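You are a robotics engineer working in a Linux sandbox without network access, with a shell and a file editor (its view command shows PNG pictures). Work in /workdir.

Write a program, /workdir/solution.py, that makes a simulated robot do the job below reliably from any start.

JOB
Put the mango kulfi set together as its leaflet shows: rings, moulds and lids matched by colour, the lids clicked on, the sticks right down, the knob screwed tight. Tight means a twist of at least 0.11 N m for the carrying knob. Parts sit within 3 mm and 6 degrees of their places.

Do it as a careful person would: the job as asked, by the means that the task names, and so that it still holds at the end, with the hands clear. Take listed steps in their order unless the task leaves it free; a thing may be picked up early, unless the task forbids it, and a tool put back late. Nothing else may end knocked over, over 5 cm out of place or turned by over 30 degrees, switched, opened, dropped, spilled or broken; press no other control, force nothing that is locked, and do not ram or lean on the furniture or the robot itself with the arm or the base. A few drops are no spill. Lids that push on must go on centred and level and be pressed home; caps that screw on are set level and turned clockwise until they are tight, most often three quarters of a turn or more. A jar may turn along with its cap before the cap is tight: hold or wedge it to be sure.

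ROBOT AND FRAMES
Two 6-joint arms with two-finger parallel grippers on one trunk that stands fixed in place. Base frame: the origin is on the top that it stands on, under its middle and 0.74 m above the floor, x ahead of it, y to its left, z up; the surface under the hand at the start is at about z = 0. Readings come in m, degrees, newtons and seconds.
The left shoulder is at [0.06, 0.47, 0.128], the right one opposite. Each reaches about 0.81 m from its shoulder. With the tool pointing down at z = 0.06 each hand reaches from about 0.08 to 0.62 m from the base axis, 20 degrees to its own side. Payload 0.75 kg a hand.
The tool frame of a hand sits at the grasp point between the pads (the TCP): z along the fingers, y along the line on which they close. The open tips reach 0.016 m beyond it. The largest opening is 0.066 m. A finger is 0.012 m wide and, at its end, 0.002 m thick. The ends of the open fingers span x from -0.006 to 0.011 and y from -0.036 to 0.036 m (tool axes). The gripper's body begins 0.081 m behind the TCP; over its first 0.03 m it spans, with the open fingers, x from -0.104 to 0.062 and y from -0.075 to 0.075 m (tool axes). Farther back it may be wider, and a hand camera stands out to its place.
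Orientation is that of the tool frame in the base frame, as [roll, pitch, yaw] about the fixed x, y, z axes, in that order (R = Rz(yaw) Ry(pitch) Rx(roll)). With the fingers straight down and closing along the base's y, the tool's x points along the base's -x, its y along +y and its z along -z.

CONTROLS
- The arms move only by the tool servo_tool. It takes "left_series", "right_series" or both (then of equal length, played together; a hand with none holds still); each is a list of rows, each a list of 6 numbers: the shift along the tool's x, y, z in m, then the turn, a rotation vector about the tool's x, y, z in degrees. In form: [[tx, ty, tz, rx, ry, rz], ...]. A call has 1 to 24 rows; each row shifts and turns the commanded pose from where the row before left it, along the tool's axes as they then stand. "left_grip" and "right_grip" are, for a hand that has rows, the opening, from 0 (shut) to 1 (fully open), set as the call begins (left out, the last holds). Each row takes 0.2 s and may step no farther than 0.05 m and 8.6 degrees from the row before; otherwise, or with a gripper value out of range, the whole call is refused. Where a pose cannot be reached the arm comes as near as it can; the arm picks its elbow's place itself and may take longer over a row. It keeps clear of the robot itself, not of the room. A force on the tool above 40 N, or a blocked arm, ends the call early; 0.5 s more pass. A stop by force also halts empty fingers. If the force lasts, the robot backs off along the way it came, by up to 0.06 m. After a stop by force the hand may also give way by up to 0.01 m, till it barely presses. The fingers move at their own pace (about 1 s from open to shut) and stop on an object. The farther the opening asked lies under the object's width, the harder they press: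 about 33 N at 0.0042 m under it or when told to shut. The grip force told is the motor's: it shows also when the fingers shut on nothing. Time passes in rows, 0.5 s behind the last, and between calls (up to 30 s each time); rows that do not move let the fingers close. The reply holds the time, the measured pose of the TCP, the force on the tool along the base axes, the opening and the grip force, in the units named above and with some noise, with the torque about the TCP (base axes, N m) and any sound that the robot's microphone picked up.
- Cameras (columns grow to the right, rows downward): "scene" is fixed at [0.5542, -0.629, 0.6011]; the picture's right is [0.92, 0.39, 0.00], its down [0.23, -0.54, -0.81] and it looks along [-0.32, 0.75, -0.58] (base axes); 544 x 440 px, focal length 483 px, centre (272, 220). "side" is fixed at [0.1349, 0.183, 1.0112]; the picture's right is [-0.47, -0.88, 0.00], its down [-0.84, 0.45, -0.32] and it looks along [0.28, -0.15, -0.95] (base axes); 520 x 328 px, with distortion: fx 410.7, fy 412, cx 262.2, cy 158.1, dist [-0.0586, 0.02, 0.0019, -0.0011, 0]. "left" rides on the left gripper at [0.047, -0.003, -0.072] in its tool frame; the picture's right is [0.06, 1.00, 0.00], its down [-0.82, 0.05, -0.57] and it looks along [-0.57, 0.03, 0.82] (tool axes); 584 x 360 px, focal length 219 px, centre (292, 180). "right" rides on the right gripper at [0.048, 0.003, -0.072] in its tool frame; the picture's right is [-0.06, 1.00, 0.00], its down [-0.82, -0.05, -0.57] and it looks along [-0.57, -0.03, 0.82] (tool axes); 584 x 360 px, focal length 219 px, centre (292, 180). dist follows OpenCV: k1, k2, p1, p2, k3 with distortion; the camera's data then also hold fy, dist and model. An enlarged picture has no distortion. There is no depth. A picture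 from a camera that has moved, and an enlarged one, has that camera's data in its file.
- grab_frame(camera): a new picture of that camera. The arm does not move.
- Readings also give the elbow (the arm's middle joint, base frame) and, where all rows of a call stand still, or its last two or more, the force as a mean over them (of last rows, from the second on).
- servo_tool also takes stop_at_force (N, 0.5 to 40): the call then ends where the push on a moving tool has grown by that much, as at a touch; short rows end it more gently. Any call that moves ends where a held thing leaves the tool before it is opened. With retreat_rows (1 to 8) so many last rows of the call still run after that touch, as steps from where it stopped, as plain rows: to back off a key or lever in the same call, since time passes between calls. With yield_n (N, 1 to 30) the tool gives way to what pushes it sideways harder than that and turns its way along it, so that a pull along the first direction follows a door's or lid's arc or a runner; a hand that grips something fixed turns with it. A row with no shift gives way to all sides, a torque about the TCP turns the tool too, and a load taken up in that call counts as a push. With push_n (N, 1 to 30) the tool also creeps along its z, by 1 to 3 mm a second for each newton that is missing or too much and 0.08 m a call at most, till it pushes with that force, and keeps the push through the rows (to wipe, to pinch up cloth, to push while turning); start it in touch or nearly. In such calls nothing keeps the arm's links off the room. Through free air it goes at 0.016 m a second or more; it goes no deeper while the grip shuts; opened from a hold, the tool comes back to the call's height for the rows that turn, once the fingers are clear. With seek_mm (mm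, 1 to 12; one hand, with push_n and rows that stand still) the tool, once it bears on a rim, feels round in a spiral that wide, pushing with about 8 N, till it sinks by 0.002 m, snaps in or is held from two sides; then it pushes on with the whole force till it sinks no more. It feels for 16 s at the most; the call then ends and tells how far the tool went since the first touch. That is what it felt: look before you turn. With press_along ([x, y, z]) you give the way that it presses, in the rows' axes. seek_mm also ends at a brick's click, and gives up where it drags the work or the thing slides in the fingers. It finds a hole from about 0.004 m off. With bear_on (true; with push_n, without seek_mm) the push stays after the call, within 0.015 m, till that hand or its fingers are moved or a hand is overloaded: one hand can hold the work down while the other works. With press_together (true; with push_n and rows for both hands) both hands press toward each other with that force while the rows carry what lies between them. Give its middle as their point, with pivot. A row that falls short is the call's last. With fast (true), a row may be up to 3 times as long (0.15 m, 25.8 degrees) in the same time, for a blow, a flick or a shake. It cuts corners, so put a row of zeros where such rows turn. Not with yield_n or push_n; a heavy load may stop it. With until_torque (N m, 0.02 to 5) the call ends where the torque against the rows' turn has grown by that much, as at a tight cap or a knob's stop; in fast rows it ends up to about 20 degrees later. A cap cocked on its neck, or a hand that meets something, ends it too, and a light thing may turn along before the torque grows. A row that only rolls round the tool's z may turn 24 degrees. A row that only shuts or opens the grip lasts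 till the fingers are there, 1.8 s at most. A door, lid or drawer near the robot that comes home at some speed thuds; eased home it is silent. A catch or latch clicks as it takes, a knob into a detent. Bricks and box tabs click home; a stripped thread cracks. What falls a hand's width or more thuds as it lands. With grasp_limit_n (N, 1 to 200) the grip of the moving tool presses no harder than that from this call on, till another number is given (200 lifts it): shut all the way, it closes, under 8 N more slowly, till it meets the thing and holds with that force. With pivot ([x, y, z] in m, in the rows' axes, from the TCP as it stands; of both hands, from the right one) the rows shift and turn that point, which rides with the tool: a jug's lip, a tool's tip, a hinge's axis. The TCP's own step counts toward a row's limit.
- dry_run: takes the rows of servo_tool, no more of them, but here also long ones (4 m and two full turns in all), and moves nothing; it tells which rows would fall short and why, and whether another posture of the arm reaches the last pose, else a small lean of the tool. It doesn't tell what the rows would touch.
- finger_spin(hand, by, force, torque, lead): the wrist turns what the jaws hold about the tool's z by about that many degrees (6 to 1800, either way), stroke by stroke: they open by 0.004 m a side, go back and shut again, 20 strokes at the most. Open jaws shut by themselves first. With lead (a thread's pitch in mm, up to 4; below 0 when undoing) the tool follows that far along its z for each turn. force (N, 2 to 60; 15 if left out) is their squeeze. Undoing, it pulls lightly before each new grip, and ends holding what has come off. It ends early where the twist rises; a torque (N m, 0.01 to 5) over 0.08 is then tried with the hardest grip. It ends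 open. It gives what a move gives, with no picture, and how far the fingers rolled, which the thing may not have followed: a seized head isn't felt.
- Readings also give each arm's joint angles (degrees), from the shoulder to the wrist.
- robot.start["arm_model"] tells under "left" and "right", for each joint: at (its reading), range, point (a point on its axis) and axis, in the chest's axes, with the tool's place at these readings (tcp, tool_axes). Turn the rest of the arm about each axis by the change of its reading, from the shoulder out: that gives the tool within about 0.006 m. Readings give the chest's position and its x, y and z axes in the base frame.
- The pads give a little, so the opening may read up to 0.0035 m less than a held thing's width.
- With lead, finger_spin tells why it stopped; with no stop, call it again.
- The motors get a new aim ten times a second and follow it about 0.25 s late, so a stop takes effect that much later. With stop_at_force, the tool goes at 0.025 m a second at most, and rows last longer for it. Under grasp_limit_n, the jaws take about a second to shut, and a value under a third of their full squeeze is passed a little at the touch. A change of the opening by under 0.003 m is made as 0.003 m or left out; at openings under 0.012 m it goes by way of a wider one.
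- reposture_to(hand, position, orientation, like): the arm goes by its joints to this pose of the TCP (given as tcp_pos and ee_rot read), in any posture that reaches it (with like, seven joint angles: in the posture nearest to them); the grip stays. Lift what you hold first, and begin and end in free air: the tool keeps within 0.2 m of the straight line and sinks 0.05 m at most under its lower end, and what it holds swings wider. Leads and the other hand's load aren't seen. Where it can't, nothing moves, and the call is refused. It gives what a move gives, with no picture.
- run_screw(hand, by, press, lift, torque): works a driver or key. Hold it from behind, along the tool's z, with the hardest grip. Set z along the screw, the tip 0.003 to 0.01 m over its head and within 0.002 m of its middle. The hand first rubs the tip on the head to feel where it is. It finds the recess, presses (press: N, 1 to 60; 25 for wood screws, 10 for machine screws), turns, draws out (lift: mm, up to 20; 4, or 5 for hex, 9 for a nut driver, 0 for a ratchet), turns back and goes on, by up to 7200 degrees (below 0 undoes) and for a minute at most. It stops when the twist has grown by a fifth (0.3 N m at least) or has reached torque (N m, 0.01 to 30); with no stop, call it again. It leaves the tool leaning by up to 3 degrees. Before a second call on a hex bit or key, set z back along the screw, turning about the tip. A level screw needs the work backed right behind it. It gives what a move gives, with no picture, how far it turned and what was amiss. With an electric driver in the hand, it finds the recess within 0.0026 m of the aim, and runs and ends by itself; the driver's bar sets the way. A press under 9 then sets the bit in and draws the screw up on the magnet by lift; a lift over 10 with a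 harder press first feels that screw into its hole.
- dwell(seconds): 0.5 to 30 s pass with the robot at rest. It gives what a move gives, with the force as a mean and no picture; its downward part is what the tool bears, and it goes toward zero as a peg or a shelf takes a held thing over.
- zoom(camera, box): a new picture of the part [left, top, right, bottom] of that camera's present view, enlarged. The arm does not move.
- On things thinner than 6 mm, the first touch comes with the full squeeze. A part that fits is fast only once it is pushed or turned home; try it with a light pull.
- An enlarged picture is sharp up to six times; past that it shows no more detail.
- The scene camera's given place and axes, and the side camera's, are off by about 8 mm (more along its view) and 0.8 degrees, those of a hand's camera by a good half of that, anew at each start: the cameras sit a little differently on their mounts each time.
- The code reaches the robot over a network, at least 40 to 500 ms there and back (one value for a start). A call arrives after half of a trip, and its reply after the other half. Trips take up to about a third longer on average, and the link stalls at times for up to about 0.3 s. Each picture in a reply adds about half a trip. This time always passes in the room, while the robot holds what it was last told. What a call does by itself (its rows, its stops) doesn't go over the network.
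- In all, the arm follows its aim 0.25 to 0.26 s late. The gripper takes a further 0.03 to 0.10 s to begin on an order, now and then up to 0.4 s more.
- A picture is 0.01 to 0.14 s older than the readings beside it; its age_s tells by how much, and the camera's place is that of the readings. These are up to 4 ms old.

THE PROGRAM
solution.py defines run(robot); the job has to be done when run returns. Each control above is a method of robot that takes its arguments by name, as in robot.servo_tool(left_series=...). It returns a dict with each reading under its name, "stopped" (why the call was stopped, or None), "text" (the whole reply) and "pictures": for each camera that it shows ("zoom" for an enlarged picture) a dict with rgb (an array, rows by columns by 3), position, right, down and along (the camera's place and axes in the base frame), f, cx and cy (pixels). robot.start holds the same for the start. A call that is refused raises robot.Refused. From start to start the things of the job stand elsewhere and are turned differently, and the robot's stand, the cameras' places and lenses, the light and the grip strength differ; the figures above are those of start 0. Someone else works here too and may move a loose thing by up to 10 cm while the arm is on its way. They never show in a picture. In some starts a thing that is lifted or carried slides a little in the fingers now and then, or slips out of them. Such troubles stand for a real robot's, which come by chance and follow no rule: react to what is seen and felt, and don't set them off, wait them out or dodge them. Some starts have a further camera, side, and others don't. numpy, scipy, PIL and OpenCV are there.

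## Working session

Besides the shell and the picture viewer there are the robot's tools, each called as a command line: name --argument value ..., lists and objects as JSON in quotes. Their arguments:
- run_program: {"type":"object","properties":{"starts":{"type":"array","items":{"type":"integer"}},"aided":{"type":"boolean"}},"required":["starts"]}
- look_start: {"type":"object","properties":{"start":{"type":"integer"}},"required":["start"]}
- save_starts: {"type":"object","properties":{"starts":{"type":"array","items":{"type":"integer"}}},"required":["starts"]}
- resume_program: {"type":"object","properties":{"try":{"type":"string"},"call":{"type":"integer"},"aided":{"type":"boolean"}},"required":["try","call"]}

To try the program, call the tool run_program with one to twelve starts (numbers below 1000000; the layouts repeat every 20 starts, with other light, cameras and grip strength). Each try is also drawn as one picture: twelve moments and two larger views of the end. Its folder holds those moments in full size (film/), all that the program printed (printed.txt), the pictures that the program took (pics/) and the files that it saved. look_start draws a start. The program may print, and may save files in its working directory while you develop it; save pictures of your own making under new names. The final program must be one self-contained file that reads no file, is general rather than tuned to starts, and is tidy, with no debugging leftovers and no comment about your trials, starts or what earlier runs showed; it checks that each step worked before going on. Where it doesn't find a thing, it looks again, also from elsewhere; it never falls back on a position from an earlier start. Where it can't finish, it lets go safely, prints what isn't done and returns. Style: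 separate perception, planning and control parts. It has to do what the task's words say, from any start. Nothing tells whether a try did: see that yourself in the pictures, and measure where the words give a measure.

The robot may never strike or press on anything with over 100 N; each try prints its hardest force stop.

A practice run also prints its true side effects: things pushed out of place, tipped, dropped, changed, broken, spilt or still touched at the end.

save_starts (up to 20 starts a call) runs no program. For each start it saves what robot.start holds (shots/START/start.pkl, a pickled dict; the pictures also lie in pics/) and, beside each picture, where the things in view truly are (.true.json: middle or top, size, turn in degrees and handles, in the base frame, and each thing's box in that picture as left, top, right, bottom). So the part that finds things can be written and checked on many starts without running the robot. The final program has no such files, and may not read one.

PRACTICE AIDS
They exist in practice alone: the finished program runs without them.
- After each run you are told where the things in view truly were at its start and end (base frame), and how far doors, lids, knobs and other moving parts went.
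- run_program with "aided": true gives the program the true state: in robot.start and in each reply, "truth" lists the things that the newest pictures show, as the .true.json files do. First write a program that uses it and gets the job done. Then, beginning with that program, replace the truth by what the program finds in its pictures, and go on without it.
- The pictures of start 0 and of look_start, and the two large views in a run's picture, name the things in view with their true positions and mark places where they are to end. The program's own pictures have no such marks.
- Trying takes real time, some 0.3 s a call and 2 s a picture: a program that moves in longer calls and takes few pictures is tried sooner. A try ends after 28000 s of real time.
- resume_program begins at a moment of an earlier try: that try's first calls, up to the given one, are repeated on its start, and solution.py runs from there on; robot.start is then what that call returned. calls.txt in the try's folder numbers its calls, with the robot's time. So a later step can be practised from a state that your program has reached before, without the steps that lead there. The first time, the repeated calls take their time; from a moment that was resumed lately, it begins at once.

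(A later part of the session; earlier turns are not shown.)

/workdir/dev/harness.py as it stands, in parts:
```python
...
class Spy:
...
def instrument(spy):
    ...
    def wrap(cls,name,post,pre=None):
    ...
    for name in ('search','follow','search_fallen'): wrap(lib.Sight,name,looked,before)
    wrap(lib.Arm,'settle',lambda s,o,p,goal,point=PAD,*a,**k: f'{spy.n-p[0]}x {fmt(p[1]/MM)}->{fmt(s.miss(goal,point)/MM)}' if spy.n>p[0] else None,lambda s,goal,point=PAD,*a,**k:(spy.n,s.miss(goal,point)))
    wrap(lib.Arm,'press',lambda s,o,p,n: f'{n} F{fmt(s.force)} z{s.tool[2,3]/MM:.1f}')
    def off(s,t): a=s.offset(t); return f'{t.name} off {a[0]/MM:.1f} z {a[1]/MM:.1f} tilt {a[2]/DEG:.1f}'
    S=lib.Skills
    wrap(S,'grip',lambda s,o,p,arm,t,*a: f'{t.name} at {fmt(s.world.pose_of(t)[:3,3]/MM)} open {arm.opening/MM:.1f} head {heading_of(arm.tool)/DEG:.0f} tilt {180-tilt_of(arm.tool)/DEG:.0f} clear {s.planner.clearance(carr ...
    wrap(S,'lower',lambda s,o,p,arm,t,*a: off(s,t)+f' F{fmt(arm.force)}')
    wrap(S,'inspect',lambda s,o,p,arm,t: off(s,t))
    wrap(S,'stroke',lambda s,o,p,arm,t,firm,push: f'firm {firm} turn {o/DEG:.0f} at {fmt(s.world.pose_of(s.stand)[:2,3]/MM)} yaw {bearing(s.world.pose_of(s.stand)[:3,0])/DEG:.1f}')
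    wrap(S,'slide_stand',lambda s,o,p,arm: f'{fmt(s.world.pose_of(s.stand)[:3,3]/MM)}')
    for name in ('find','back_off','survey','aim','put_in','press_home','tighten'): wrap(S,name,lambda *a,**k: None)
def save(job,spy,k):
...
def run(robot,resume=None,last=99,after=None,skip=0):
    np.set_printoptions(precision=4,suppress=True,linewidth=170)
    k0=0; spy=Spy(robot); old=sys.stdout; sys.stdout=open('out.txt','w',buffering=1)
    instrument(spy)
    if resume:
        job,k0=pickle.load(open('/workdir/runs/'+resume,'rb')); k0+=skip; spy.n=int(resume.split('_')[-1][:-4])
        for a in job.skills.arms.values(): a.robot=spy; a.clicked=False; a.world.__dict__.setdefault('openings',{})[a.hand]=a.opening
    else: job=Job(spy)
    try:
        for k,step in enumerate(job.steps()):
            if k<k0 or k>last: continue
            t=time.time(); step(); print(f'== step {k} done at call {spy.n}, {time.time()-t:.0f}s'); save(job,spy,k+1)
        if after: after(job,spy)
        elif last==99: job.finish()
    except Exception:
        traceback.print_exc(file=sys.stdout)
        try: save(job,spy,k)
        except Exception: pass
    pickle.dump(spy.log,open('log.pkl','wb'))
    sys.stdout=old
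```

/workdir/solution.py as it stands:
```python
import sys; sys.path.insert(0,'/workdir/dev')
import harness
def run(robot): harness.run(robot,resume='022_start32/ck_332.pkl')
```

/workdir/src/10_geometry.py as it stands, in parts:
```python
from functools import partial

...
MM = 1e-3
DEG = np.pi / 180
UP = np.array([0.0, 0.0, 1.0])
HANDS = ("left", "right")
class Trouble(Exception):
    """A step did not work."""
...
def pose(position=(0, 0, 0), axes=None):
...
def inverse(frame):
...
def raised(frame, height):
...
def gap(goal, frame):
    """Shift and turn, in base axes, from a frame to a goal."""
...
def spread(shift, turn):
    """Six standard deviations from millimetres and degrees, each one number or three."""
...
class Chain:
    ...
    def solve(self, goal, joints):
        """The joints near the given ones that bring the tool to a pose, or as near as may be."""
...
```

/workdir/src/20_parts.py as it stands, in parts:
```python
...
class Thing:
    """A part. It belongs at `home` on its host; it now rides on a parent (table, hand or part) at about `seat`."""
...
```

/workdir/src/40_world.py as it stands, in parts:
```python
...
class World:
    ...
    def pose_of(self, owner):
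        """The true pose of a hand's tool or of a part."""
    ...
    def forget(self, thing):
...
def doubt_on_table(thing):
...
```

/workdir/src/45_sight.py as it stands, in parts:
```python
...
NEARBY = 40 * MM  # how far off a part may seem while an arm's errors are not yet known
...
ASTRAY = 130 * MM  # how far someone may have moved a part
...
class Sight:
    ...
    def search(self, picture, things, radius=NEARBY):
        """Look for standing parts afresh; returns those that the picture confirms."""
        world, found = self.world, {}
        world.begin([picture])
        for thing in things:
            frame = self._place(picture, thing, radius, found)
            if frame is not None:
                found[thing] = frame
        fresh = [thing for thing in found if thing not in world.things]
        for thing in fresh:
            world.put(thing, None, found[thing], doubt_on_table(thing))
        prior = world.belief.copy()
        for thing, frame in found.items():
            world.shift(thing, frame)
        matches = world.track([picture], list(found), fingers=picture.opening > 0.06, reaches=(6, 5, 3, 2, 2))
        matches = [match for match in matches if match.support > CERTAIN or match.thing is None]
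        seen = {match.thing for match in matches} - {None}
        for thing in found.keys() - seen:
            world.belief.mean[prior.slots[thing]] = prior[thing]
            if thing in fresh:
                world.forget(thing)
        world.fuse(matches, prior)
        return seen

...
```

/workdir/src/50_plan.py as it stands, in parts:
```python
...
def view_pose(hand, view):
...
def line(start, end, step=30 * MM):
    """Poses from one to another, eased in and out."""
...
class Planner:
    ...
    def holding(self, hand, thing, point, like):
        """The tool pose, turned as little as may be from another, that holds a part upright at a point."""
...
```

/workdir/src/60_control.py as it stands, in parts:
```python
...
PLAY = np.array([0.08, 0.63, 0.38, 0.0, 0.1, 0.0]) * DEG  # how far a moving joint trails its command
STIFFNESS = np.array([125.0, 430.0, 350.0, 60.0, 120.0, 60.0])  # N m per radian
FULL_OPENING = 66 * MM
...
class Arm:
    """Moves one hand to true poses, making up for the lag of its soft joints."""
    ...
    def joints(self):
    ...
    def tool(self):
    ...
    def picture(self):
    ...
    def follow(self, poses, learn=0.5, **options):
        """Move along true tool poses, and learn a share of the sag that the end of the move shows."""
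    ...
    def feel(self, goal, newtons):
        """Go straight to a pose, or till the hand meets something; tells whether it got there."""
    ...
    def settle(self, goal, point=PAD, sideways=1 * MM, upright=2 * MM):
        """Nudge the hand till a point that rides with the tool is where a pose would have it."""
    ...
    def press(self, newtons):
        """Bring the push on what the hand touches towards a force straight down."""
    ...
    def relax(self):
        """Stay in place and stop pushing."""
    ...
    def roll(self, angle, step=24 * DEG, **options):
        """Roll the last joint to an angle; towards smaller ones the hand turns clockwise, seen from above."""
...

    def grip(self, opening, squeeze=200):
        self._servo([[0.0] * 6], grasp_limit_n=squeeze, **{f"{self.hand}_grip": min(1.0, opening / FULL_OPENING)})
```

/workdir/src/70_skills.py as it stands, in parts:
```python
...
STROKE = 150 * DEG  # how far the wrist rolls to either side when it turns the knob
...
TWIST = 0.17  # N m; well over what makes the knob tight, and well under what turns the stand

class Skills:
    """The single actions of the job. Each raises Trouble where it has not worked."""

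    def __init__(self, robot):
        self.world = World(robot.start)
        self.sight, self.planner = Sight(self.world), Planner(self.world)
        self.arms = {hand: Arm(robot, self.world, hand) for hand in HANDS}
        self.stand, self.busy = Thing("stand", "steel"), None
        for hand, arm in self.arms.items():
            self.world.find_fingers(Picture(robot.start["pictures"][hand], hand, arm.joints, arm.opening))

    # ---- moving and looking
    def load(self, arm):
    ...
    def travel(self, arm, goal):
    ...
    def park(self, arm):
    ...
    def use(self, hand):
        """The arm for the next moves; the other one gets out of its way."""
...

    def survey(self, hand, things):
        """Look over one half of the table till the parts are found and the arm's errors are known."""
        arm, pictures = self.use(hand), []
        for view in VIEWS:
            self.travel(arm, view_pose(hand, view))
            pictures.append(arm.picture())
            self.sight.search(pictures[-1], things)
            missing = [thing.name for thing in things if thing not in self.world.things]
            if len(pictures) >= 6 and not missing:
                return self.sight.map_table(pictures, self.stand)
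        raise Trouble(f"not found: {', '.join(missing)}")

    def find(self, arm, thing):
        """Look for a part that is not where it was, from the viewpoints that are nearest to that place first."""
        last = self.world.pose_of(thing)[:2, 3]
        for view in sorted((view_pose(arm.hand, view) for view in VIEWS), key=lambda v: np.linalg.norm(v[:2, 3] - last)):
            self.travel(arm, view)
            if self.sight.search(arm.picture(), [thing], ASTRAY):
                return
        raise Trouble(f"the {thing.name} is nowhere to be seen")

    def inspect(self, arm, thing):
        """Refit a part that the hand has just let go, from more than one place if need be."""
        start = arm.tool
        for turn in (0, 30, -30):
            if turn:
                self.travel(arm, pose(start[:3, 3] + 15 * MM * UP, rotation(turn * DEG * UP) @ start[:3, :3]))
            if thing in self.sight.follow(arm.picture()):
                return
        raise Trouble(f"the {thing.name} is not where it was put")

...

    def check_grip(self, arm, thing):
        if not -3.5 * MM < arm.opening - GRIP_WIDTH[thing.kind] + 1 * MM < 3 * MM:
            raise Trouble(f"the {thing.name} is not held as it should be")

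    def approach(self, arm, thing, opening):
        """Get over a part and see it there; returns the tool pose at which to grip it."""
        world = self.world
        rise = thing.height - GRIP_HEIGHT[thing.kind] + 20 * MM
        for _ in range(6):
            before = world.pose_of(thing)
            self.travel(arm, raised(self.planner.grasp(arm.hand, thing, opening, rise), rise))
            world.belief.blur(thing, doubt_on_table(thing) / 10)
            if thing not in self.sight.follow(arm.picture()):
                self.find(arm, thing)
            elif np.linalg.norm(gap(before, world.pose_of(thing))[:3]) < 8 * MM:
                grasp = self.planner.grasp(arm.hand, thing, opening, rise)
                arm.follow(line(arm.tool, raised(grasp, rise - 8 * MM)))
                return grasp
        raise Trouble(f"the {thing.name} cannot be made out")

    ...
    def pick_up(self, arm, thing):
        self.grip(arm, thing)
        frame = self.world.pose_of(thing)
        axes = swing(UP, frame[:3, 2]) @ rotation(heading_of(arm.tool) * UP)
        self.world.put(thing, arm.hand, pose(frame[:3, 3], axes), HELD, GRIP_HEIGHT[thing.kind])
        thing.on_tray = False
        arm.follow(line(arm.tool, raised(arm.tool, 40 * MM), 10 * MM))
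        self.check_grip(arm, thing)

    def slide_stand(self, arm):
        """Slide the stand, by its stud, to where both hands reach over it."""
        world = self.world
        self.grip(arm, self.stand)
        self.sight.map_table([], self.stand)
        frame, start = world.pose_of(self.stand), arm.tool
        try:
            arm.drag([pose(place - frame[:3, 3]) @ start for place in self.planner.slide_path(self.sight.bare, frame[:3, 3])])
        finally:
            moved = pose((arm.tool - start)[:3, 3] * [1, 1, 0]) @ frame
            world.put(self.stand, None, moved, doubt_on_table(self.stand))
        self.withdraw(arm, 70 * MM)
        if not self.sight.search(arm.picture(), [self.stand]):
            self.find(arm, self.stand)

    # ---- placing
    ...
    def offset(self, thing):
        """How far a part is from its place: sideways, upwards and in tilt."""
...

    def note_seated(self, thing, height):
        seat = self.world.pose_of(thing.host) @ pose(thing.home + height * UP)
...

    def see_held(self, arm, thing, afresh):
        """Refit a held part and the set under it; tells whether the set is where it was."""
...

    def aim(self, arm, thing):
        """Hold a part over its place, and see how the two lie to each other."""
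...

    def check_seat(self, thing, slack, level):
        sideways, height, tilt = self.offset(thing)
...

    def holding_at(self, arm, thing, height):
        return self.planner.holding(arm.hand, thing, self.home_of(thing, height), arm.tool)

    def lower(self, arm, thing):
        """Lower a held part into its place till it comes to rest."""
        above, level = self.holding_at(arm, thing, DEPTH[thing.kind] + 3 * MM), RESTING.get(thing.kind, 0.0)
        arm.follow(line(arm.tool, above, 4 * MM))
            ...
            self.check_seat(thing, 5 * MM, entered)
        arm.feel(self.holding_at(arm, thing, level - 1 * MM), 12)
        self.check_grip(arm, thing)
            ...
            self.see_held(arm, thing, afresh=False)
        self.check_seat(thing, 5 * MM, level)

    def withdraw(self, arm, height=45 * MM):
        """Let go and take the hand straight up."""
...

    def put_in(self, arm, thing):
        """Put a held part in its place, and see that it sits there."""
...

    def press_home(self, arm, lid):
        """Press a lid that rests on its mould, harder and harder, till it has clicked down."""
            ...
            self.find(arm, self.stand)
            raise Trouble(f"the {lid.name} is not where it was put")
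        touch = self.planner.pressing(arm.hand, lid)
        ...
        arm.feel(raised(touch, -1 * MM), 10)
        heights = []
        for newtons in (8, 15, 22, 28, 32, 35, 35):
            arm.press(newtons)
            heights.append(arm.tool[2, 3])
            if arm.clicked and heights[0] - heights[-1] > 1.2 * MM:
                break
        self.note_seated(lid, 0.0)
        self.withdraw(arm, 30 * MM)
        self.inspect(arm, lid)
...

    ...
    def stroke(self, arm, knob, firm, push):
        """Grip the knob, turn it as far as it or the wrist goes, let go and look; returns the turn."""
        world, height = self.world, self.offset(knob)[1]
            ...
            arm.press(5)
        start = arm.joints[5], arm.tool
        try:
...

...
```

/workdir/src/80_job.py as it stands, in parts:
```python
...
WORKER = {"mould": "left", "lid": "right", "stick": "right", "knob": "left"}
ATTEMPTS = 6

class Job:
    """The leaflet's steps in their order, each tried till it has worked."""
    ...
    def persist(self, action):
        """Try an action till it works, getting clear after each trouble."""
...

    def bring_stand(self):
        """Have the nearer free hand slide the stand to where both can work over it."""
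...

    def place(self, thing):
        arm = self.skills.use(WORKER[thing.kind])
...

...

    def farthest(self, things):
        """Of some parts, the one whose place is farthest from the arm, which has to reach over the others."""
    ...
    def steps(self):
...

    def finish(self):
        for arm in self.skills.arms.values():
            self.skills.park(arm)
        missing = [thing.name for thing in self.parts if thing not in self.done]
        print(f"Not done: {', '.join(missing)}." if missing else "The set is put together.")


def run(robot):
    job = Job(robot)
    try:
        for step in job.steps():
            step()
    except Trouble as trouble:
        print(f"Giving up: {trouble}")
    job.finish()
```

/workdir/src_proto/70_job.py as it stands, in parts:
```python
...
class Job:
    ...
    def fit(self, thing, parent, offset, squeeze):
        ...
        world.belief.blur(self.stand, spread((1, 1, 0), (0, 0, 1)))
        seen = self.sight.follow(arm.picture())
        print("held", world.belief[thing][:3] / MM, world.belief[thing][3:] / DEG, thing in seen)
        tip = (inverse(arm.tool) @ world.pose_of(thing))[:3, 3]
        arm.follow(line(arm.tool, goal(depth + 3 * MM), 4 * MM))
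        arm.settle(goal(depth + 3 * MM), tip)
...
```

```bash
cd /workdir
python3 - <<'EOF'
def sub(path, old, new, count=1):
    s=open(path).read()
    assert old in s, (path, old)
    open(path,'w').write(s.replace(old,new,count))
def between(path, a, b, new):
    s=open(path).read(); i=s.index(a); j=s.index(b,i) if b else len(s)
    open(path,'w').write(s[:i]+new+s[j:])

sub('src/60_control.py','60.0, 120.0, 60.0]','60.0, 120.0, 10.0]')
sub('src/60_control.py','''    def grip(self, opening''','''    def twist(self, torque):
        """Roll on clockwise in small steps till the resting hand twists with a torque; tells whether it does."""
        for _ in range(25):
            lack = torque - self.reply[f"{self.hand}_ft_torque"][2]
            if lack < 0:
                return True
            self.roll(self.chain.solve(self.aim, self.joints)[5] - np.clip(lack / STIFFNESS[5], 0.7 * DEG, 2 * DEG))
        return False

    def grip(self, opening''')

P='src/70_skills.py'
between(P,'TWIST = ','\n\n\nclass Skills','TWIST = 0.2  # N m; well over what makes the knob tight, and well under what turns the stand')
sub(P,'''        self.stand, self.busy = Thing("stand", "steel"), None
''','''        self.stand = Thing("stand", "steel")
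        self.busy = None  # the hand that has the table to itself
        self.taken = None  # where the part that is held stood, and how it lay in the hand at first
''')
between(P,'    def find(self','    def inspect','''    def find(self, arm, thing):
        """Look for a part that is not where it was, from the viewpoints that are nearest to that place first."""
        last = self.world.pose_of(thing)[:2, 3]
        if thing is not self.stand:
            self.world.forget(thing)
        for view in sorted((view_pose(arm.hand, view) for view in VIEWS), key=lambda v: np.linalg.norm(v[:2, 3] - last)):
            self.travel(arm, view)
            if self.sight.search(arm.picture(), [thing], ASTRAY):
                return
        if thing is not self.stand:
            self.note_seated(thing)  # the one spot that is left, and where the next look goes
        raise Trouble(f"the {thing.name} is nowhere to be seen")

''')
between(P,'    def check_grip','    def approach','''    def holds_well(self, arm, thing):
        return -4.5 * MM < arm.opening - GRIP_WIDTH[thing.kind] < 2 * MM

    def check_grip(self, arm, thing):
        if not self.holds_well(arm, thing):
            raise Trouble(f"the {thing.name} is not held as it should be")

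''')
sub(P,'''        thing.on_tray = False
        arm.follow(line(arm.tool, raised(arm.tool, 40''','''        self.taken, thing.on_tray = (frame, thing.seat), False
        arm.follow(line(arm.tool, raised(arm.tool, 40''')
sub(P,'''    def slide_stand(self''','''    def put_back(self, arm, thing):
        """Set a held part down where it was taken from."""
        frame, seat = self.taken
        goal = self.planner.holding(arm.hand, thing, frame[:3, 3], frame @ inverse(seat))
        self.travel(arm, raised(goal, 35 * MM))
        arm.settle(raised(goal, 35 * MM), (inverse(goal) @ frame)[:3, 3])
        arm.feel(raised(goal, -1 * MM), 10)
        self.world.put(thing, None, frame, doubt_on_table(thing))
        self.withdraw(arm)

    def slide_stand(self''')
between(P,'    def note_seated','    def see_held','''    def note_seated(self, thing, height=None):
        """Take it that a part is at a height over its place; by default, where it first comes to rest."""
        height = RESTING.get(thing.kind, 0.0) if height is None else height
        self.world.put(thing, thing.host, self.world.pose_of(thing.host) @ pose(thing.home + height * UP),
                       SEATED, thing.height / 2)

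''')
between(P,'    def check_seat','    def holding_at','''    def sits_right(self, thing, slack=3 * MM, over=0.0):
        sideways, height, tilt = self.offset(thing)
        return max(sideways, height - RESTING.get(thing.kind, 0.0) - over) < slack and tilt < 5 * DEG

    def check_seat(self, thing, *limits):
        if not self.sits_right(thing, *limits):
            raise Trouble(f"the {thing.name} does not sit right")

''')
sub(P,"above, level = self.holding_at(arm, thing, DEPTH[thing.kind] + 3 * MM), RESTING.get(thing.kind, 0.0)","above = self.holding_at(arm, thing, DEPTH[thing.kind] + 3 * MM)")
sub(P,"self.holding_at(arm, thing, level - 1 * MM)","self.holding_at(arm, thing, RESTING.get(thing.kind, 0.0) - 1 * MM)")
sub(P,"self.check_seat(thing, 5 * MM, level)","self.check_seat(thing, 5 * MM)")
between(P,'    def put_in','    def press_home','''    def place(self, arm, thing):
        """Bring a part to its place, from wherever it now is, and see that it sits there."""
        if thing.in_set:
            self.approach(arm, thing, FULL_OPENING)
            if self.sits_right(thing):
                return
        if self.load(arm) is not thing:
            self.pick_up(arm, thing)
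        arm.clicked = False
        self.aim(arm, thing)
        self.lower(arm, thing)
        self.note_seated(thing)
        self.withdraw(arm)
        self.inspect(arm, thing)
        self.check_seat(thing)

''')
between(P,'        heights = []','        self.note_seated(lid, 0.0)','''        heights = []
        with suppress(Stopped):
            for newtons in (8, 15, 22, 28, 32, 35, 35):
                arm.press(newtons)
                heights.append(arm.tool[2, 3])
                if arm.clicked and heights[0] - heights[-1] > 1.2 * MM:
                    break
''')
sub('src/10_geometry.py','from functools','from contextlib import suppress\nfrom functools')
between(P,'        start = arm.joints[5], arm.tool','',"""        angle, start, tight = arm.joints[5], arm.tool, False
        try:
            arm.roll(-STROKE, 6 * DEG if firm else 24 * DEG, until_torque=0.85 * TWIST)
            arm.relax()
        except Stopped as stop:
            if "torque" not in str(stop):
                raise
            tight = firm and height < 2 * PITCH and arm.twist(TWIST)
        turn = angle - arm.joints[5]
        arm.grip(FULL_OPENING)
        world.put(self.stand, None, pose(gap(arm.tool, start)[:3] * [0.7, 0.7, 0]) @ world.pose_of(self.stand),
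                  spread((3, 3, 0), (0, 0, 4)))
        self.note_seated(knob, max(height - PITCH * turn / (2 * np.pi), 0))
        self.inspect(arm, knob)
        return tight and turn < 45 * DEG

    def tighten(self, arm, knob):
        \"\"\"Turn the knob, which rests on the stud, till a fresh firm grip finds it tight.\"\"\"
        self.approach(arm, knob, FULL_OPENING)
        height, stuck = self.offset(knob)[1], False
        for _ in range(18):
            tight = self.stroke(arm, knob, firm=height < 1.3 * PITCH or stuck, push=height > THREAD - PITCH / 2)
            before, height = height, self.offset(knob)[1]
            if tight and height < PITCH:
                return self.withdraw(arm, 50 * MM)
            stuck = before - height < PITCH / 5
        raise Trouble("the knob does not get tight")

    # ---- after trouble

    def back_off(self, arm, let_go):
        \"\"\"Get clear. A part that is still held is put back if it is held badly, or if that is asked for.\"\"\"
        world, thing = self.world, self.load(arm)
        if thing and arm.opening > 0.4 * GRIP_WIDTH[thing.kind]:
            arm.relax()
            arm.follow(line(arm.tool, raised(arm.tool, 30 * MM), 10 * MM))
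            if let_go or not self.holds_well(arm, thing):
                return self.put_back(arm, thing)
            return world.put(thing, arm.hand, arm.tool @ self.taken[1], HELD, thing.pivot)
        if thing and self.offset(thing)[0] < 10 * MM:
            self.note_seated(thing)
        elif thing:
            world.put(thing, None, pose(world.pose_of(thing)[:3, 3] * [1, 1, 0] + TRAY_FLOOR * UP), doubt_on_table(thing))
        self.withdraw(arm)
""")
sub(P,"let go and look; returns the turn.","let go and look; tells whether it was tight already.")

P='src/80_job.py'
between(P,'    def survey','    def bring_stand','''    def persist(self, action, *arguments):
        """Try an action till it works, getting clear after each trouble and now and then starting afresh."""
        skills, trouble = self.skills, None
        for attempt in range(ATTEMPTS):
            try:
                if trouble:
                    skills.back_off(skills.arms[skills.busy], let_go=attempt % 3 == 0)
                if isinstance(trouble, OutOfReach):
                    self.bring_stand()
                return action(*arguments)
            except Trouble as error:
                print(f"Trouble: {error}.")
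                trouble = error
        raise trouble

    def survey(self, hand):
        self.skills.survey(hand, [self.stand] + [thing for thing in self.parts if WORKER[thing.kind] == hand])

''')
between(P,'    def place(self','    def farthest','''    def work(self, skill, thing):
        skill(self.skills.use(WORKER[thing.kind]), thing)

    def fit(self, thing):
        self.persist(self.work, self.skills.place, thing)
        if thing.kind in RESTING:
            self.persist(self.work, self.skills.press_home if thing.kind == "lid" else self.skills.tighten, thing)
        self.done.append(thing)

''')
sub(P,"[partial(self.survey, hand) for hand in HANDS] + [partial(self.persist, self.bring_stand)] \\","[partial(self.persist, self.survey, hand) for hand in HANDS] + [partial(self.persist, self.bring_stand)] \\")
between(P,'    def finish','','''    def finish(self):
        """Leave the hands empty and clear, and tell how the job stands."""
        skills, missing = self.skills, [thing.name for thing in self.parts if thing not in self.done]
        for arm in sorted(skills.arms.values(), key=lambda arm: arm.hand != skills.busy):
            with suppress(Trouble):
                if missing:
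                    skills.back_off(arm, let_go=True)
            with suppress(Trouble):
                skills.park(arm)
        print(f"Not done: {', '.join(missing)}." if missing else "The set is put together.")


def run(robot):
    job = Job(robot)
    try:
        for step in job.steps():
            step()
    except Trouble as trouble:
        print(f"Giving up: {trouble}.")
    finally:
        job.finish()
''')
# a part that has been moved may stand beside its tray
sub('src/45_sight.py','''        fresh = [thing for thing in found if thing not in world.things]
''','''        for thing in found:
            thing.on_tray &= radius == NEARBY or thing.kind == "stick"  # what has been moved may stand beside its tray
        fresh = [thing for thing in found if thing not in world.things]
''')
sub('dev/harness.py',"f'firm {firm} turn {o/DEG:.0f} at","f'firm {firm} tight {o} roll {arm.joints[5]/DEG:.0f} at")
sub('dev/harness.py',"'aim','put_in',","'aim','place','put_back',")
sub('dev/harness.py',"    def off(s,t)","    wrap(lib.Arm,'twist',lambda s,o,p,n: f'{o} {spy.n-p}x T{s.reply[s.hand+\"_ft_torque\"][2]}',lambda s,n: spy.n)\n    def off(s,t)")
sub('dev/harness.py',"""        try: save(job,spy,k)
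        except Exception: pass""","""        try: save(job,spy,k); job.finish()
        except Exception: traceback.print_exc(file=sys.stdout)""")
EOF
cat sum.py; cat build.sh; ./build.sh; python3 -c "import solution"; awk 'length>120{print FILENAME": "FNR": "length}' src/*.py
```

```text
"compact summary of a batch: python3 sum.py NNN"
import sys,glob,re
for d in sorted(glob.glob(f'/workdir/runs/{sys.argv[1]}_*'),key=lambda d:int(d.split('start')[1])):
    L=open(d+'/out.txt').read().split('\n'); out=[]
    for l in L:
        m=re.search(r'held \[(.*)\]',l)
        odd=('!!' in l or 'Trouble' in l and 'lib.' in l or 'Error' in l or 'Not done' in l or ('>>' in l and 'snap' not in l and 'torque grew' not in l and 'touch' not in l) or 'search_fallen' in l
             or (m and max(abs(float(x)) for x in m.group(1).split()[1:])>2.5) or (' search ' in l and int(re.search(r'\[(\d+)\]',l).group(1))>50) or 'settle 8x' in l)
        if odd: out.append(re.sub(r'follow (.) \S* held',r'follow \1 held',l.strip())[:170])
    spot=[l for l in L if 'slide_stand' in l][:1]
    steps=[l for l in L if l.startswith('== step')]
    print('#',d.split('/')[-1],'OK' if 'The set is put together.' in L else 'FAIL',steps[-1] if steps else '',spot[0].split('slide_stand')[1] if spot else '')
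    n=int(sys.argv[2]) if len(sys.argv)>2 else 8
    for l in out[:n]: print('    ',l)
    if len(out)>n: print('     ...',len(out)-n,'more')
#!/bin/bash
cd /workdir; cat src/00_doc.txt src/[1-9]*.py > solution.py; python3 -m py_compile solution.py && rm -rf __pycache__; wc -l solution.py
1612 solution.py
src/20_parts.py: 37: 124
src/40_world.py: 143: 126
src/40_world.py: 182: 122
src/50_plan.py: 161: 121
src/60_control.py: 70: 121
src/70_skills.py: 65: 121
src/70_skills.py: 144: 126
src/70_skills.py: 160: 126
src/70_skills.py: 275: 121
src/70_skills.py: 328: 122
src/80_job.py: 75: 121
```

```bash
cd /workdir; python3 - <<'EOF'
def sub(path, old, new, count=1):
    s=open(path).read()
    assert old in s, (path, old)
    open(path,'w').write(s.replace(old,new,count))
def between(path, a, b, new):
    s=open(path).read(); i=s.index(a); j=s.index(b,i) if b else len(s)
    open(path,'w').write(s[:i]+new+s[j:])
P='src/80_job.py'
between(P,'    def work(self','    def farthest','''    def install(self, thing):
        arm = self.skills.use(WORKER[thing.kind])
        self.skills.place(arm, thing)
        if thing.kind == "lid":
            self.skills.press_home(arm, thing)
        if thing.kind == "knob":
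            self.skills.tighten(arm, thing)

    def fit(self, thing):
        self.persist(self.install, thing)
        self.done.append(thing)

''')
sub(P,'ATTEMPTS = 6','ATTEMPTS = 8')
sub('src/70_skills.py','''            self.find(arm, self.stand)
            raise Trouble(f"the {lid.name} is not where it was put")''','''            raise Trouble(f"the {lid.name} is not where it was put")''')
sub('src/70_skills.py','''            if thing not in self.sight.follow(arm.picture()):
                self.find(arm, thing)
''','''            seen = self.sight.follow(arm.picture())
            if thing not in seen:
                self.find(arm, self.stand if thing.in_set and not any(other.in_set for other in seen) else thing)
''')
EOF
cp dev/full.py solution.py; cat solution.py
```

```text
import sys; sys.path.insert(0,'/workdir/dev')
import harness
def run(robot): harness.run(robot)
```

run_program --starts '[33,34,35,36,37,38,39,40]'

```text
start 33: the program ran to its end; ended at 643 s after 383 calls; force stops 1, the hardest at 42 N; side effects: none; picture: runs/024_start33/film.png
truly, at the start (base frame, m): kulfi stand middle [0.375, 0.006, 0.047], turned -91.0 degrees; red kulfi mould middle [0.448, 0.276, 0.045], turned -92.0 degrees; yellow kulfi mould middle [0.359, 0.319, 0.045], turned -92.0 degrees; green kulfi mould middle [0.45, 0.356, 0.045], turned -92.0 degrees; blue kulfi mould middle [0.446, 0.196, 0.045], turned -92.0 degrees; white kulfi mould middle [0.357, 0.239, 0.045], turned -92.0 degrees; bamboo stick middle [0.433, -0.156, 0.069], turned -84.0 degrees; bamboo stick middle [0.438, -0.201, 0.069], turned -83.0 degrees; bamboo stick middle [0.443, -0.246, 0.069], turned -84.0 degrees; bamboo stick middle [0.448, -0.29,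 0.069], turned -83.0 degrees; bamboo stick middle [0.453, -0.335, 0.069], turned -84.0 degrees; red mould lid middle [0.358, -0.336, 0.015], turned -84.0 degrees; yellow mould lid middle [0.34, -0.177, 0.015], turned -84.0 degrees; green mould lid middle [0.26, -0.226, 0.015], turned -84.0 degrees; blue mould lid middle [0.349, -0.256, 0.015], turned -84.0 degrees; white mould lid middle [0.269, -0.306, 0.015], turned -84.0 degrees
truly, at the end (base frame, m): kulfi stand middle [0.178, 0.011, 0.047], turned -70.0 degrees; red kulfi mould middle [0.127, -0.008, 0.055], turned -148.0 degrees; yellow kulfi mould middle [0.182, -0.045, 0.055], turned -141.0 degrees; green kulfi mould middle [0.232, -0.003, 0.055], turned -144.0 degrees; blue kulfi mould middle [0.208, 0.058, 0.055], turned -132.0 degrees; white kulfi mould middle [0.145, 0.055, 0.055], turned -133.0 degrees; bamboo stick middle [0.433, -0.156, 0.069], turned -84.0 degrees; bamboo stick middle [0.438, -0.201, 0.069], turned -83.0 degrees; bamboo stick middle [0.443, -0.246, 0.069], turned -84.0 degrees; bamboo stick middle [0.448, -0.29, 0.069], turned -83.0 degrees; bamboo stick middle [0.453, -0.335, 0.069], turned -84.0 degrees; red mould lid middle [0.358, -0.336, 0.015], turned -84.0 degrees; yellow mould lid middle [0.34, -0.177, 0.015], turned -84.0 degrees; green mould lid middle [0.26, -0.226, 0.015], turned -84.0 degrees; blue mould lid middle [0.208, 0.058, 0.095], turned -126.0 degrees; white mould lid middle [0.269, -0.306, 0.015], turned -84.0 degrees

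start 34: the program ran to its end; ended at 737 s after 370 calls; force stops 1, the hardest at 40 N; side effects: none; picture: runs/024_start34/film.png
truly, at the start (base frame, m): kulfi stand middle [0.314, 0.075, 0.047], turned 157.0 degrees; red kulfi mould middle [0.45, 0.33, 0.045], turned -90.0 degrees; yellow kulfi mould middle [0.36, 0.37, 0.045], turned -90.0 degrees; green kulfi mould middle [0.45, 0.41, 0.045], turned -90.0 degrees; blue kulfi mould middle [0.45, 0.25, 0.045], turned -90.0 degrees; white kulfi mould middle [0.36, 0.29, 0.045], turned -90.0 degrees; bamboo stick middle [0.437, -0.099, 0.069], turned -85.0 degrees; bamboo stick middle [0.44, -0.144, 0.069], turned -85.0 degrees; bamboo stick middle [0.444, -0.189, 0.069], turned -85.0 degrees; bamboo stick middle [0.447, -0.234, 0.069], turned -85.0 degrees; bamboo stick middle [0.451, -0.279, 0.069], turned -85.0 degrees; red mould lid middle [0.356, -0.276, 0.015], turned -85.0 degrees; yellow mould lid middle [0.343, -0.117, 0.015], turned -85.0 degrees; green mould lid middle [0.261, -0.164, 0.015], turned -85.0 degrees; blue mould lid middle [0.349, -0.197, 0.015], turned -85.0 degrees; white mould lid middle [0.268, -0.243, 0.015], turned -85.0 degrees
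truly, at the end (base frame, m): kulfi stand middle [0.181, 0.017, 0.047], turned 161.0 degrees; red kulfi mould middle [0.199, 0.07, 0.055], turned -141.0 degrees; yellow kulfi mould middle [0.138, 0.052, 0.055], turned -150.0 degrees; green kulfi mould middle [0.136, -0.014, 0.055], turned -161.0 degrees; blue kulfi mould middle [0.198, -0.036, 0.055], turned -134.0 degrees; white kulfi mould middle [0.238, 0.016, 0.055], turned -127.0 degrees; bamboo stick middle [0.437, -0.101, 0.069], turned -85.0 degrees; bamboo stick middle [0.441, -0.146, 0.069], turned -85.0 degrees; bamboo stick middle [0.445, -0.191, 0.069], turned -85.0 degrees; bamboo stick middle [0.448, -0.235, 0.069], turned -85.0 degrees; bamboo stick middle [0.452, -0.28, 0.069], turned -85.0 degrees; red mould lid middle [0.199, 0.07, 0.095], turned -28.0 degrees; yellow mould lid middle [0.343, -0.119, 0.015], turned -85.0 degrees; green mould lid middle [0.262, -0.166, 0.015], turned -85.0 degrees; blue mould lid middle [0.35, -0.199, 0.015], turned -85.0 degrees; white mould lid middle [0.268, -0.246, 0.015], turned -85.0 degrees

start 35: the program ran to its end; ended at 1117 s after 569 calls; force stops 0; side effects: none; picture: runs/024_start35/film.png
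truly, at the start (base frame, m): kulfi stand middle [0.373, 0.046, 0.047], turned -78.0 degrees; red kulfi mould middle [0.412, 0.309, 0.045], turned -94.0 degrees; yellow kulfi mould middle [0.325, 0.355, 0.045], turned -94.0 degrees; green kulfi mould middle [0.417, 0.389, 0.045], turned -94.0 degrees; blue kulfi mould middle [0.406, 0.229, 0.045], turned -94.0 degrees; white kulfi mould middle [0.319, 0.275, 0.045], turned -94.0 degrees; bamboo stick middle [0.439, -0.113, 0.069], turned -88.0 degrees; bamboo stick middle [0.44, -0.158, 0.069], turned -88.0 degrees; bamboo stick middle [0.442, -0.203, 0.069], turned -88.0 degrees; bamboo stick middle [0.443, -0.248, 0.069], turned -88.0 degrees; bamboo stick middle [0.444, -0.293, 0.069], turned -88.0 degrees; red mould lid middle [0.349, -0.286, 0.015], turned -88.0 degrees; yellow mould lid middle [0.345, -0.126, 0.015], turned -88.0 degrees; green mould lid middle [0.261, -0.168, 0.015], turned -88.0 degrees; blue mould lid middle [0.347, -0.206, 0.015], turned -88.0 degrees; white mould lid middle [0.263, -0.248, 0.015], turned -88.0 degrees
truly, at the end (base frame, m): kulfi stand middle [0.16, 0.019, 0.047], turned -83.0 degrees; red kulfi mould middle [0.106, 0.011, 0.055], turned -164.0 degrees; yellow kulfi mould middle [0.151, -0.036, 0.055], turned -165.0 degrees; green kulfi mould middle [0.209, -0.008, 0.055], turned -168.0 degrees; blue kulfi mould middle [0.202, 0.057, 0.055], turned -146.0 degrees; white kulfi mould middle [0.137, 0.069, 0.055], turned -151.0 degrees; bamboo stick middle [0.202, 0.056, 0.083], turned -57.0 degrees; bamboo stick middle [0.137, 0.069, 0.083], turned -48.0 degrees; bamboo stick middle [0.209, -0.009, 0.083], turned -42.0 degrees; bamboo stick middle [0.107, 0.011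, 0.083], turned -49.0 degrees; bamboo stick middle [0.151, -0.037, 0.083], turned -55.0 degrees; red mould lid middle [0.106, 0.011, 0.095], turned -7.0 degrees; yellow mould lid middle [0.151, -0.036, 0.095], turned -36.0 degrees; green mould lid middle [0.209, -0.008, 0.095], turned -91.0 degrees; blue mould lid middle [0.202, 0.057, 0.095], turned -132.0 degrees; white mould lid middle [0.137, 0.069, 0.095], turned -97.0 degrees

start 36: the program ran to its end; ended at 647 s after 385 calls; force stops 1, the hardest at 40 N; side effects: none; picture: runs/024_start36/film.png
truly, at the start (base frame, m): kulfi stand middle [0.395, 0.001, 0.047], turned -75.0 degrees; red kulfi mould middle [0.426, 0.268, 0.045], turned -95.0 degrees; yellow kulfi mould middle [0.34, 0.316, 0.045], turned -95.0 degrees; green kulfi mould middle [0.433, 0.348, 0.045], turned -95.0 degrees; blue kulfi mould middle [0.419, 0.188, 0.045], turned -95.0 degrees; white kulfi mould middle [0.333, 0.237, 0.045], turned -95.0 degrees; bamboo stick middle [0.454, -0.163, 0.069], turned -89.0 degrees; bamboo stick middle [0.455, -0.208, 0.069], turned -89.0 degrees; bamboo stick middle [0.456, -0.253, 0.069], turned -89.0 degrees; bamboo stick middle [0.457, -0.298, 0.069], turned -89.0 degrees; bamboo stick middle [0.458, -0.343, 0.069], turned -89.0 degrees; red mould lid middle [0.363, -0.335, 0.015], turned -89.0 degrees; yellow mould lid middle [0.359, -0.175, 0.015], turned -89.0 degrees; green mould lid middle [0.275, -0.217, 0.015], turned -89.0 degrees; blue mould lid middle [0.361, -0.255, 0.015], turned -89.0 degrees; white mould lid middle [0.277, -0.297, 0.015], turned -89.0 degrees
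truly, at the end (base frame, m): kulfi stand middle [0.182, 0.015, 0.047], turned -65.0 degrees; red kulfi mould middle [0.131, -0.009, 0.055], turned -148.0 degrees; yellow kulfi mould middle [0.188, -0.04, 0.055], turned -141.0 degrees; green kulfi mould middle [0.237, 0.005, 0.055], turned -146.0 degrees; blue kulfi mould middle [0.208, 0.064, 0.055], turned -129.0 degrees; white kulfi mould middle [0.143, 0.055, 0.055], turned -137.0 degrees; bamboo stick middle [0.454, -0.163, 0.069], turned -89.0 degrees; bamboo stick middle [0.455, -0.208, 0.069], turned -89.0 degrees; bamboo stick middle [0.456, -0.253, 0.069], turned -89.0 degrees; bamboo stick middle [0.457, -0.298, 0.069], turned -89.0 degrees; bamboo stick middle [0.458, -0.343, 0.069], turned -89.0 degrees; red mould lid middle [0.363, -0.335, 0.015], turned -89.0 degrees; yellow mould lid middle [0.359, -0.175, 0.015], turned -89.0 degrees; green mould lid middle [0.275, -0.217, 0.015], turned -89.0 degrees; blue mould lid middle [0.208, 0.064, 0.095], turned -115.0 degrees; white mould lid middle [0.277, -0.297, 0.015], turned -89.0 degrees

start 37: the program ran to its end; ended at 1411 s after 826 calls; force stops 1, the hardest at 40 N; side effects: none; picture: runs/024_start37/film.png
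truly, at the start (base frame, m): kulfi stand middle [0.336, 0.063, 0.047], turned -57.0 degrees; red kulfi mould middle [0.45, 0.33, 0.045], turned -90.0 degrees; yellow kulfi mould middle [0.36, 0.37, 0.045], turned -90.0 degrees; green kulfi mould middle [0.45, 0.41, 0.045], turned -90.0 degrees; blue kulfi mould middle [0.45, 0.25, 0.045], turned -90.0 degrees; white kulfi mould middle [0.36, 0.29, 0.045], turned -90.0 degrees; bamboo stick middle [0.455, -0.11, 0.069], turned -90.0 degrees; bamboo stick middle [0.455, -0.155, 0.069], turned -90.0 degrees; bamboo stick middle [0.455, -0.2, 0.069], turned -90.0 degrees; bamboo stick middle [0.455, -0.245, 0.069], turned -90.0 degrees; bamboo stick middle [0.455, -0.29, 0.069], turned -90.0 degrees; red mould lid middle [0.36, -0.28, 0.015], turned -90.0 degrees; yellow mould lid middle [0.36, -0.12, 0.015], turned -90.0 degrees; green mould lid middle [0.275, -0.16, 0.015], turned -90.0 degrees; blue mould lid middle [0.36, -0.2, 0.015], turned -90.0 degrees; white mould lid middle [0.275, -0.24, 0.015], turned -90.0 degrees
truly, at the end (base frame, m): kulfi stand middle [0.184, 0.012, 0.047], turned -55.0 degrees; red kulfi mould middle [0.138, -0.02, 0.055], turned -155.0 degrees; yellow kulfi mould middle [0.2, -0.041, 0.055], turned -152.0 degrees; green kulfi mould middle [0.24, 0.012, 0.055], turned -154.0 degrees; blue kulfi mould middle [0.202, 0.066, 0.055], turned -134.0 degrees; white kulfi mould middle [0.14, 0.046, 0.055], turned -136.0 degrees; bamboo stick middle [0.202, 0.065, 0.083], turned -42.0 degrees; bamboo stick middle [0.14, 0.046, 0.083], turned -32.0 degrees; bamboo stick middle [0.24, 0.011, 0.083], turned -45.0 degrees; bamboo stick middle [0.138, -0.02, 0.083], turned -38.0 degrees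; bamboo stick middle [0.201, -0.04, 0.083], turned -44.0 degrees; red mould lid middle [0.138, -0.02, 0.095], turned -18.0 degrees; yellow mould lid middle [0.2, -0.041, 0.095], turned 1.0 degrees; green mould lid middle [0.24, 0.012, 0.095], turned -63.0 degrees; blue mould lid middle [0.202, 0.066, 0.095], turned -104.0 degrees; white mould lid middle [0.14, 0.046, 0.095], turned -75.0 degrees

start 38: the program ran to its end; ended at 1062 s after 593 calls; force stops 0; side effects: none; picture: runs/024_start38/film.png
truly, at the start (base frame, m): kulfi stand middle [0.305, 0.06, 0.047], turned 31.0 degrees; red kulfi mould middle [0.44, 0.331, 0.045], turned -89.0 degrees; yellow kulfi mould middle [0.349, 0.37, 0.045], turned -89.0 degrees; green kulfi mould middle [0.438, 0.411, 0.045], turned -89.0 degrees; blue kulfi mould middle [0.441, 0.251, 0.045], turned -89.0 degrees; white kulfi mould middle [0.35, 0.29, 0.045], turned -89.0 degrees; bamboo stick middle [0.455, -0.11, 0.069], turned -90.0 degrees; bamboo stick middle [0.455, -0.155, 0.069], turned -90.0 degrees; bamboo stick middle [0.455, -0.2, 0.069], turned -90.0 degrees; bamboo stick middle [0.455, -0.245, 0.069], turned -90.0 degrees; bamboo stick middle [0.455, -0.29, 0.069], turned -90.0 degrees; red mould lid middle [0.36, -0.28, 0.015], turned -90.0 degrees; yellow mould lid middle [0.36, -0.12, 0.015], turned -90.0 degrees; green mould lid middle [0.275, -0.16, 0.015], turned -90.0 degrees; blue mould lid middle [0.36, -0.2, 0.015], turned -90.0 degrees; white mould lid middle [0.275, -0.24, 0.015], turned -90.0 degrees
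truly, at the end (base frame, m): kulfi stand middle [0.184, 0.014, 0.047], turned 31.0 degrees; red kulfi mould middle [0.213, -0.033, 0.055], turned -140.0 degrees; yellow kulfi mould middle [0.239, 0.027, 0.055], turned -139.0 degrees; green kulfi mould middle [0.189, 0.07, 0.055], turned -153.0 degrees; blue kulfi mould middle [0.133, 0.036, 0.055], turned -140.0 degrees; white kulfi mould middle [0.148, -0.028, 0.055], turned -140.0 degrees; bamboo stick middle [0.19, 0.07, 0.083], turned -39.0 degrees; bamboo stick middle [0.24, 0.027, 0.083], turned -44.0 degrees; bamboo stick middle [0.134, 0.035, 0.083], turned -22.0 degrees; bamboo stick middle [0.214, -0.032, 0.083], turned -50.0 degrees; bamboo stick middle [0.148, -0.029, 0.083], turned -36.0 degrees; red mould lid middle [0.213, -0.033, 0.095], turned -49.0 degrees; yellow mould lid middle [0.239, 0.027, 0.095], turned -70.0 degrees; green mould lid middle [0.189, 0.07, 0.095], turned -55.0 degrees; blue mould lid middle [0.133, 0.036, 0.095], turned -109.0 degrees; white mould lid middle [0.148, -0.028, 0.095], turned -59.0 degrees

start 39: the program ran to its end; ended at 621 s after 362 calls; force stops 1, the hardest at 41 N; side effects: none; picture: runs/024_start39/film.png
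truly, at the start (base frame, m): kulfi stand middle [0.323, 0.059, 0.047], turned -72.0 degrees; red kulfi mould middle [0.447, 0.32, 0.045], turned -92.0 degrees; yellow kulfi mould middle [0.358, 0.363, 0.045], turned -92.0 degrees; green kulfi mould middle [0.45, 0.4, 0.045], turned -92.0 degrees; blue kulfi mould middle [0.444, 0.24, 0.045], turned -92.0 degrees; white kulfi mould middle [0.355, 0.283, 0.045], turned -92.0 degrees; bamboo stick middle [0.455, -0.11, 0.069], turned -90.0 degrees; bamboo stick middle [0.455, -0.155, 0.069], turned -90.0 degrees; bamboo stick middle [0.455, -0.2, 0.069], turned -90.0 degrees; bamboo stick middle [0.455, -0.245, 0.069], turned -90.0 degrees; bamboo stick middle [0.455, -0.29, 0.069], turned -90.0 degrees; red mould lid middle [0.36, -0.28, 0.015], turned -90.0 degrees; yellow mould lid middle [0.36, -0.12, 0.015], turned -90.0 degrees; green mould lid middle [0.275, -0.16, 0.015], turned -90.0 degrees; blue mould lid middle [0.36, -0.2, 0.015], turned -90.0 degrees; white mould lid middle [0.275, -0.24, 0.015], turned -90.0 degrees
truly, at the end (base frame, m): kulfi stand middle [0.201, 0.024, 0.047], turned -73.0 degrees; red kulfi mould middle [0.148, 0.007, 0.055], turned -149.0 degrees; yellow kulfi mould middle [0.2, -0.031, 0.055], turned -145.0 degrees; green kulfi mould middle [0.254, 0.007, 0.055], turned -148.0 degrees; blue kulfi mould middle [0.234, 0.07, 0.055], turned -132.0 degrees; white kulfi mould middle [0.169, 0.069, 0.055], turned -134.0 degrees; bamboo stick middle [0.455, -0.11, 0.069], turned -90.0 degrees; bamboo stick middle [0.455, -0.155, 0.069], turned -90.0 degrees; bamboo stick middle [0.455, -0.2, 0.069], turned -90.0 degrees; bamboo stick middle [0.455, -0.245, 0.069], turned -90.0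 degrees; bamboo stick middle [0.455, -0.29, 0.069], turned -90.0 degrees; red mould lid middle [0.36, -0.28, 0.015], turned -90.0 degrees; yellow mould lid middle [0.36, -0.12, 0.015], turned -90.0 degrees; green mould lid middle [0.275, -0.16, 0.015], turned -90.0 degrees; blue mould lid middle [0.234, 0.07, 0.095], turned -110.0 degrees; white mould lid middle [0.275, -0.24, 0.015], turned -90.0 degrees

start 40: the program ran to its end; ended at 751 s after 411 calls; force stops 1, the hardest at 40 N; side effects: none; picture: runs/024_start40/film.png
truly, at the start (base frame, m): kulfi stand middle [0.371, 0.075, 0.047], turned 80.0 degrees; red kulfi mould middle [0.449, 0.324, 0.045], turned -89.0 degrees; yellow kulfi mould middle [0.359, 0.363, 0.045], turned -89.0 degrees; green kulfi mould middle [0.448, 0.404, 0.045], turned -89.0 degrees; blue kulfi mould middle [0.45, 0.244, 0.045], turned -89.0 degrees; white kulfi mould middle [0.36, 0.283, 0.045], turned -89.0 degrees; bamboo stick middle [0.433, -0.113, 0.069], turned -97.0 degrees; bamboo stick middle [0.428, -0.158, 0.069], turned -97.0 degrees; bamboo stick middle [0.422, -0.202, 0.069], turned -97.0 degrees; bamboo stick middle [0.416, -0.247, 0.069], turned -97.0 degrees; bamboo stick middle [0.411, -0.291, 0.069], turned -97.0 degrees; red mould lid middle [0.318, -0.27, 0.015], turned -97.0 degrees; yellow mould lid middle [0.338, -0.111, 0.015], turned -97.0 degrees; green mould lid middle [0.248, -0.14, 0.015], turned -97.0 degrees; blue mould lid middle [0.328, -0.19, 0.015], turned -97.0 degrees; white mould lid middle [0.238, -0.219, 0.015], turned -97.0 degrees
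truly, at the end (base frame, m): kulfi stand middle [0.178, 0.035, 0.047], turned 91.0 degrees; red kulfi mould middle [0.235, 0.036, 0.055], turned -137.0 degrees; yellow kulfi mould middle [0.194, 0.089, 0.055], turned -139.0 degrees; green kulfi mould middle [0.133, 0.067, 0.055], turned -158.0 degrees; blue kulfi mould middle [0.134, 0.0, 0.055], turned -140.0 degrees; white kulfi mould middle [0.197, -0.018, 0.055], turned -132.0 degrees; bamboo stick middle [0.434, -0.113, 0.069], turned -97.0 degrees; bamboo stick middle [0.428, -0.158, 0.069], turned -97.0 degrees; bamboo stick middle [0.423, -0.202, 0.069], turned -97.0 degrees; bamboo stick middle [0.417, -0.247, 0.069], turned -97.0 degrees; bamboo stick middle [0.411, -0.291, 0.069], turned -97.0 degrees; red mould lid middle [0.318, -0.27, 0.015], turned -97.0 degrees; yellow mould lid middle [0.194, 0.089, 0.095], turned -103.0 degrees; green mould lid middle [0.133, 0.067, 0.095], turned -87.0 degrees; blue mould lid middle [0.328, -0.19, 0.015], turned -97.0 degrees; white mould lid middle [0.239, -0.219, 0.015], turned -97.0 degrees
```

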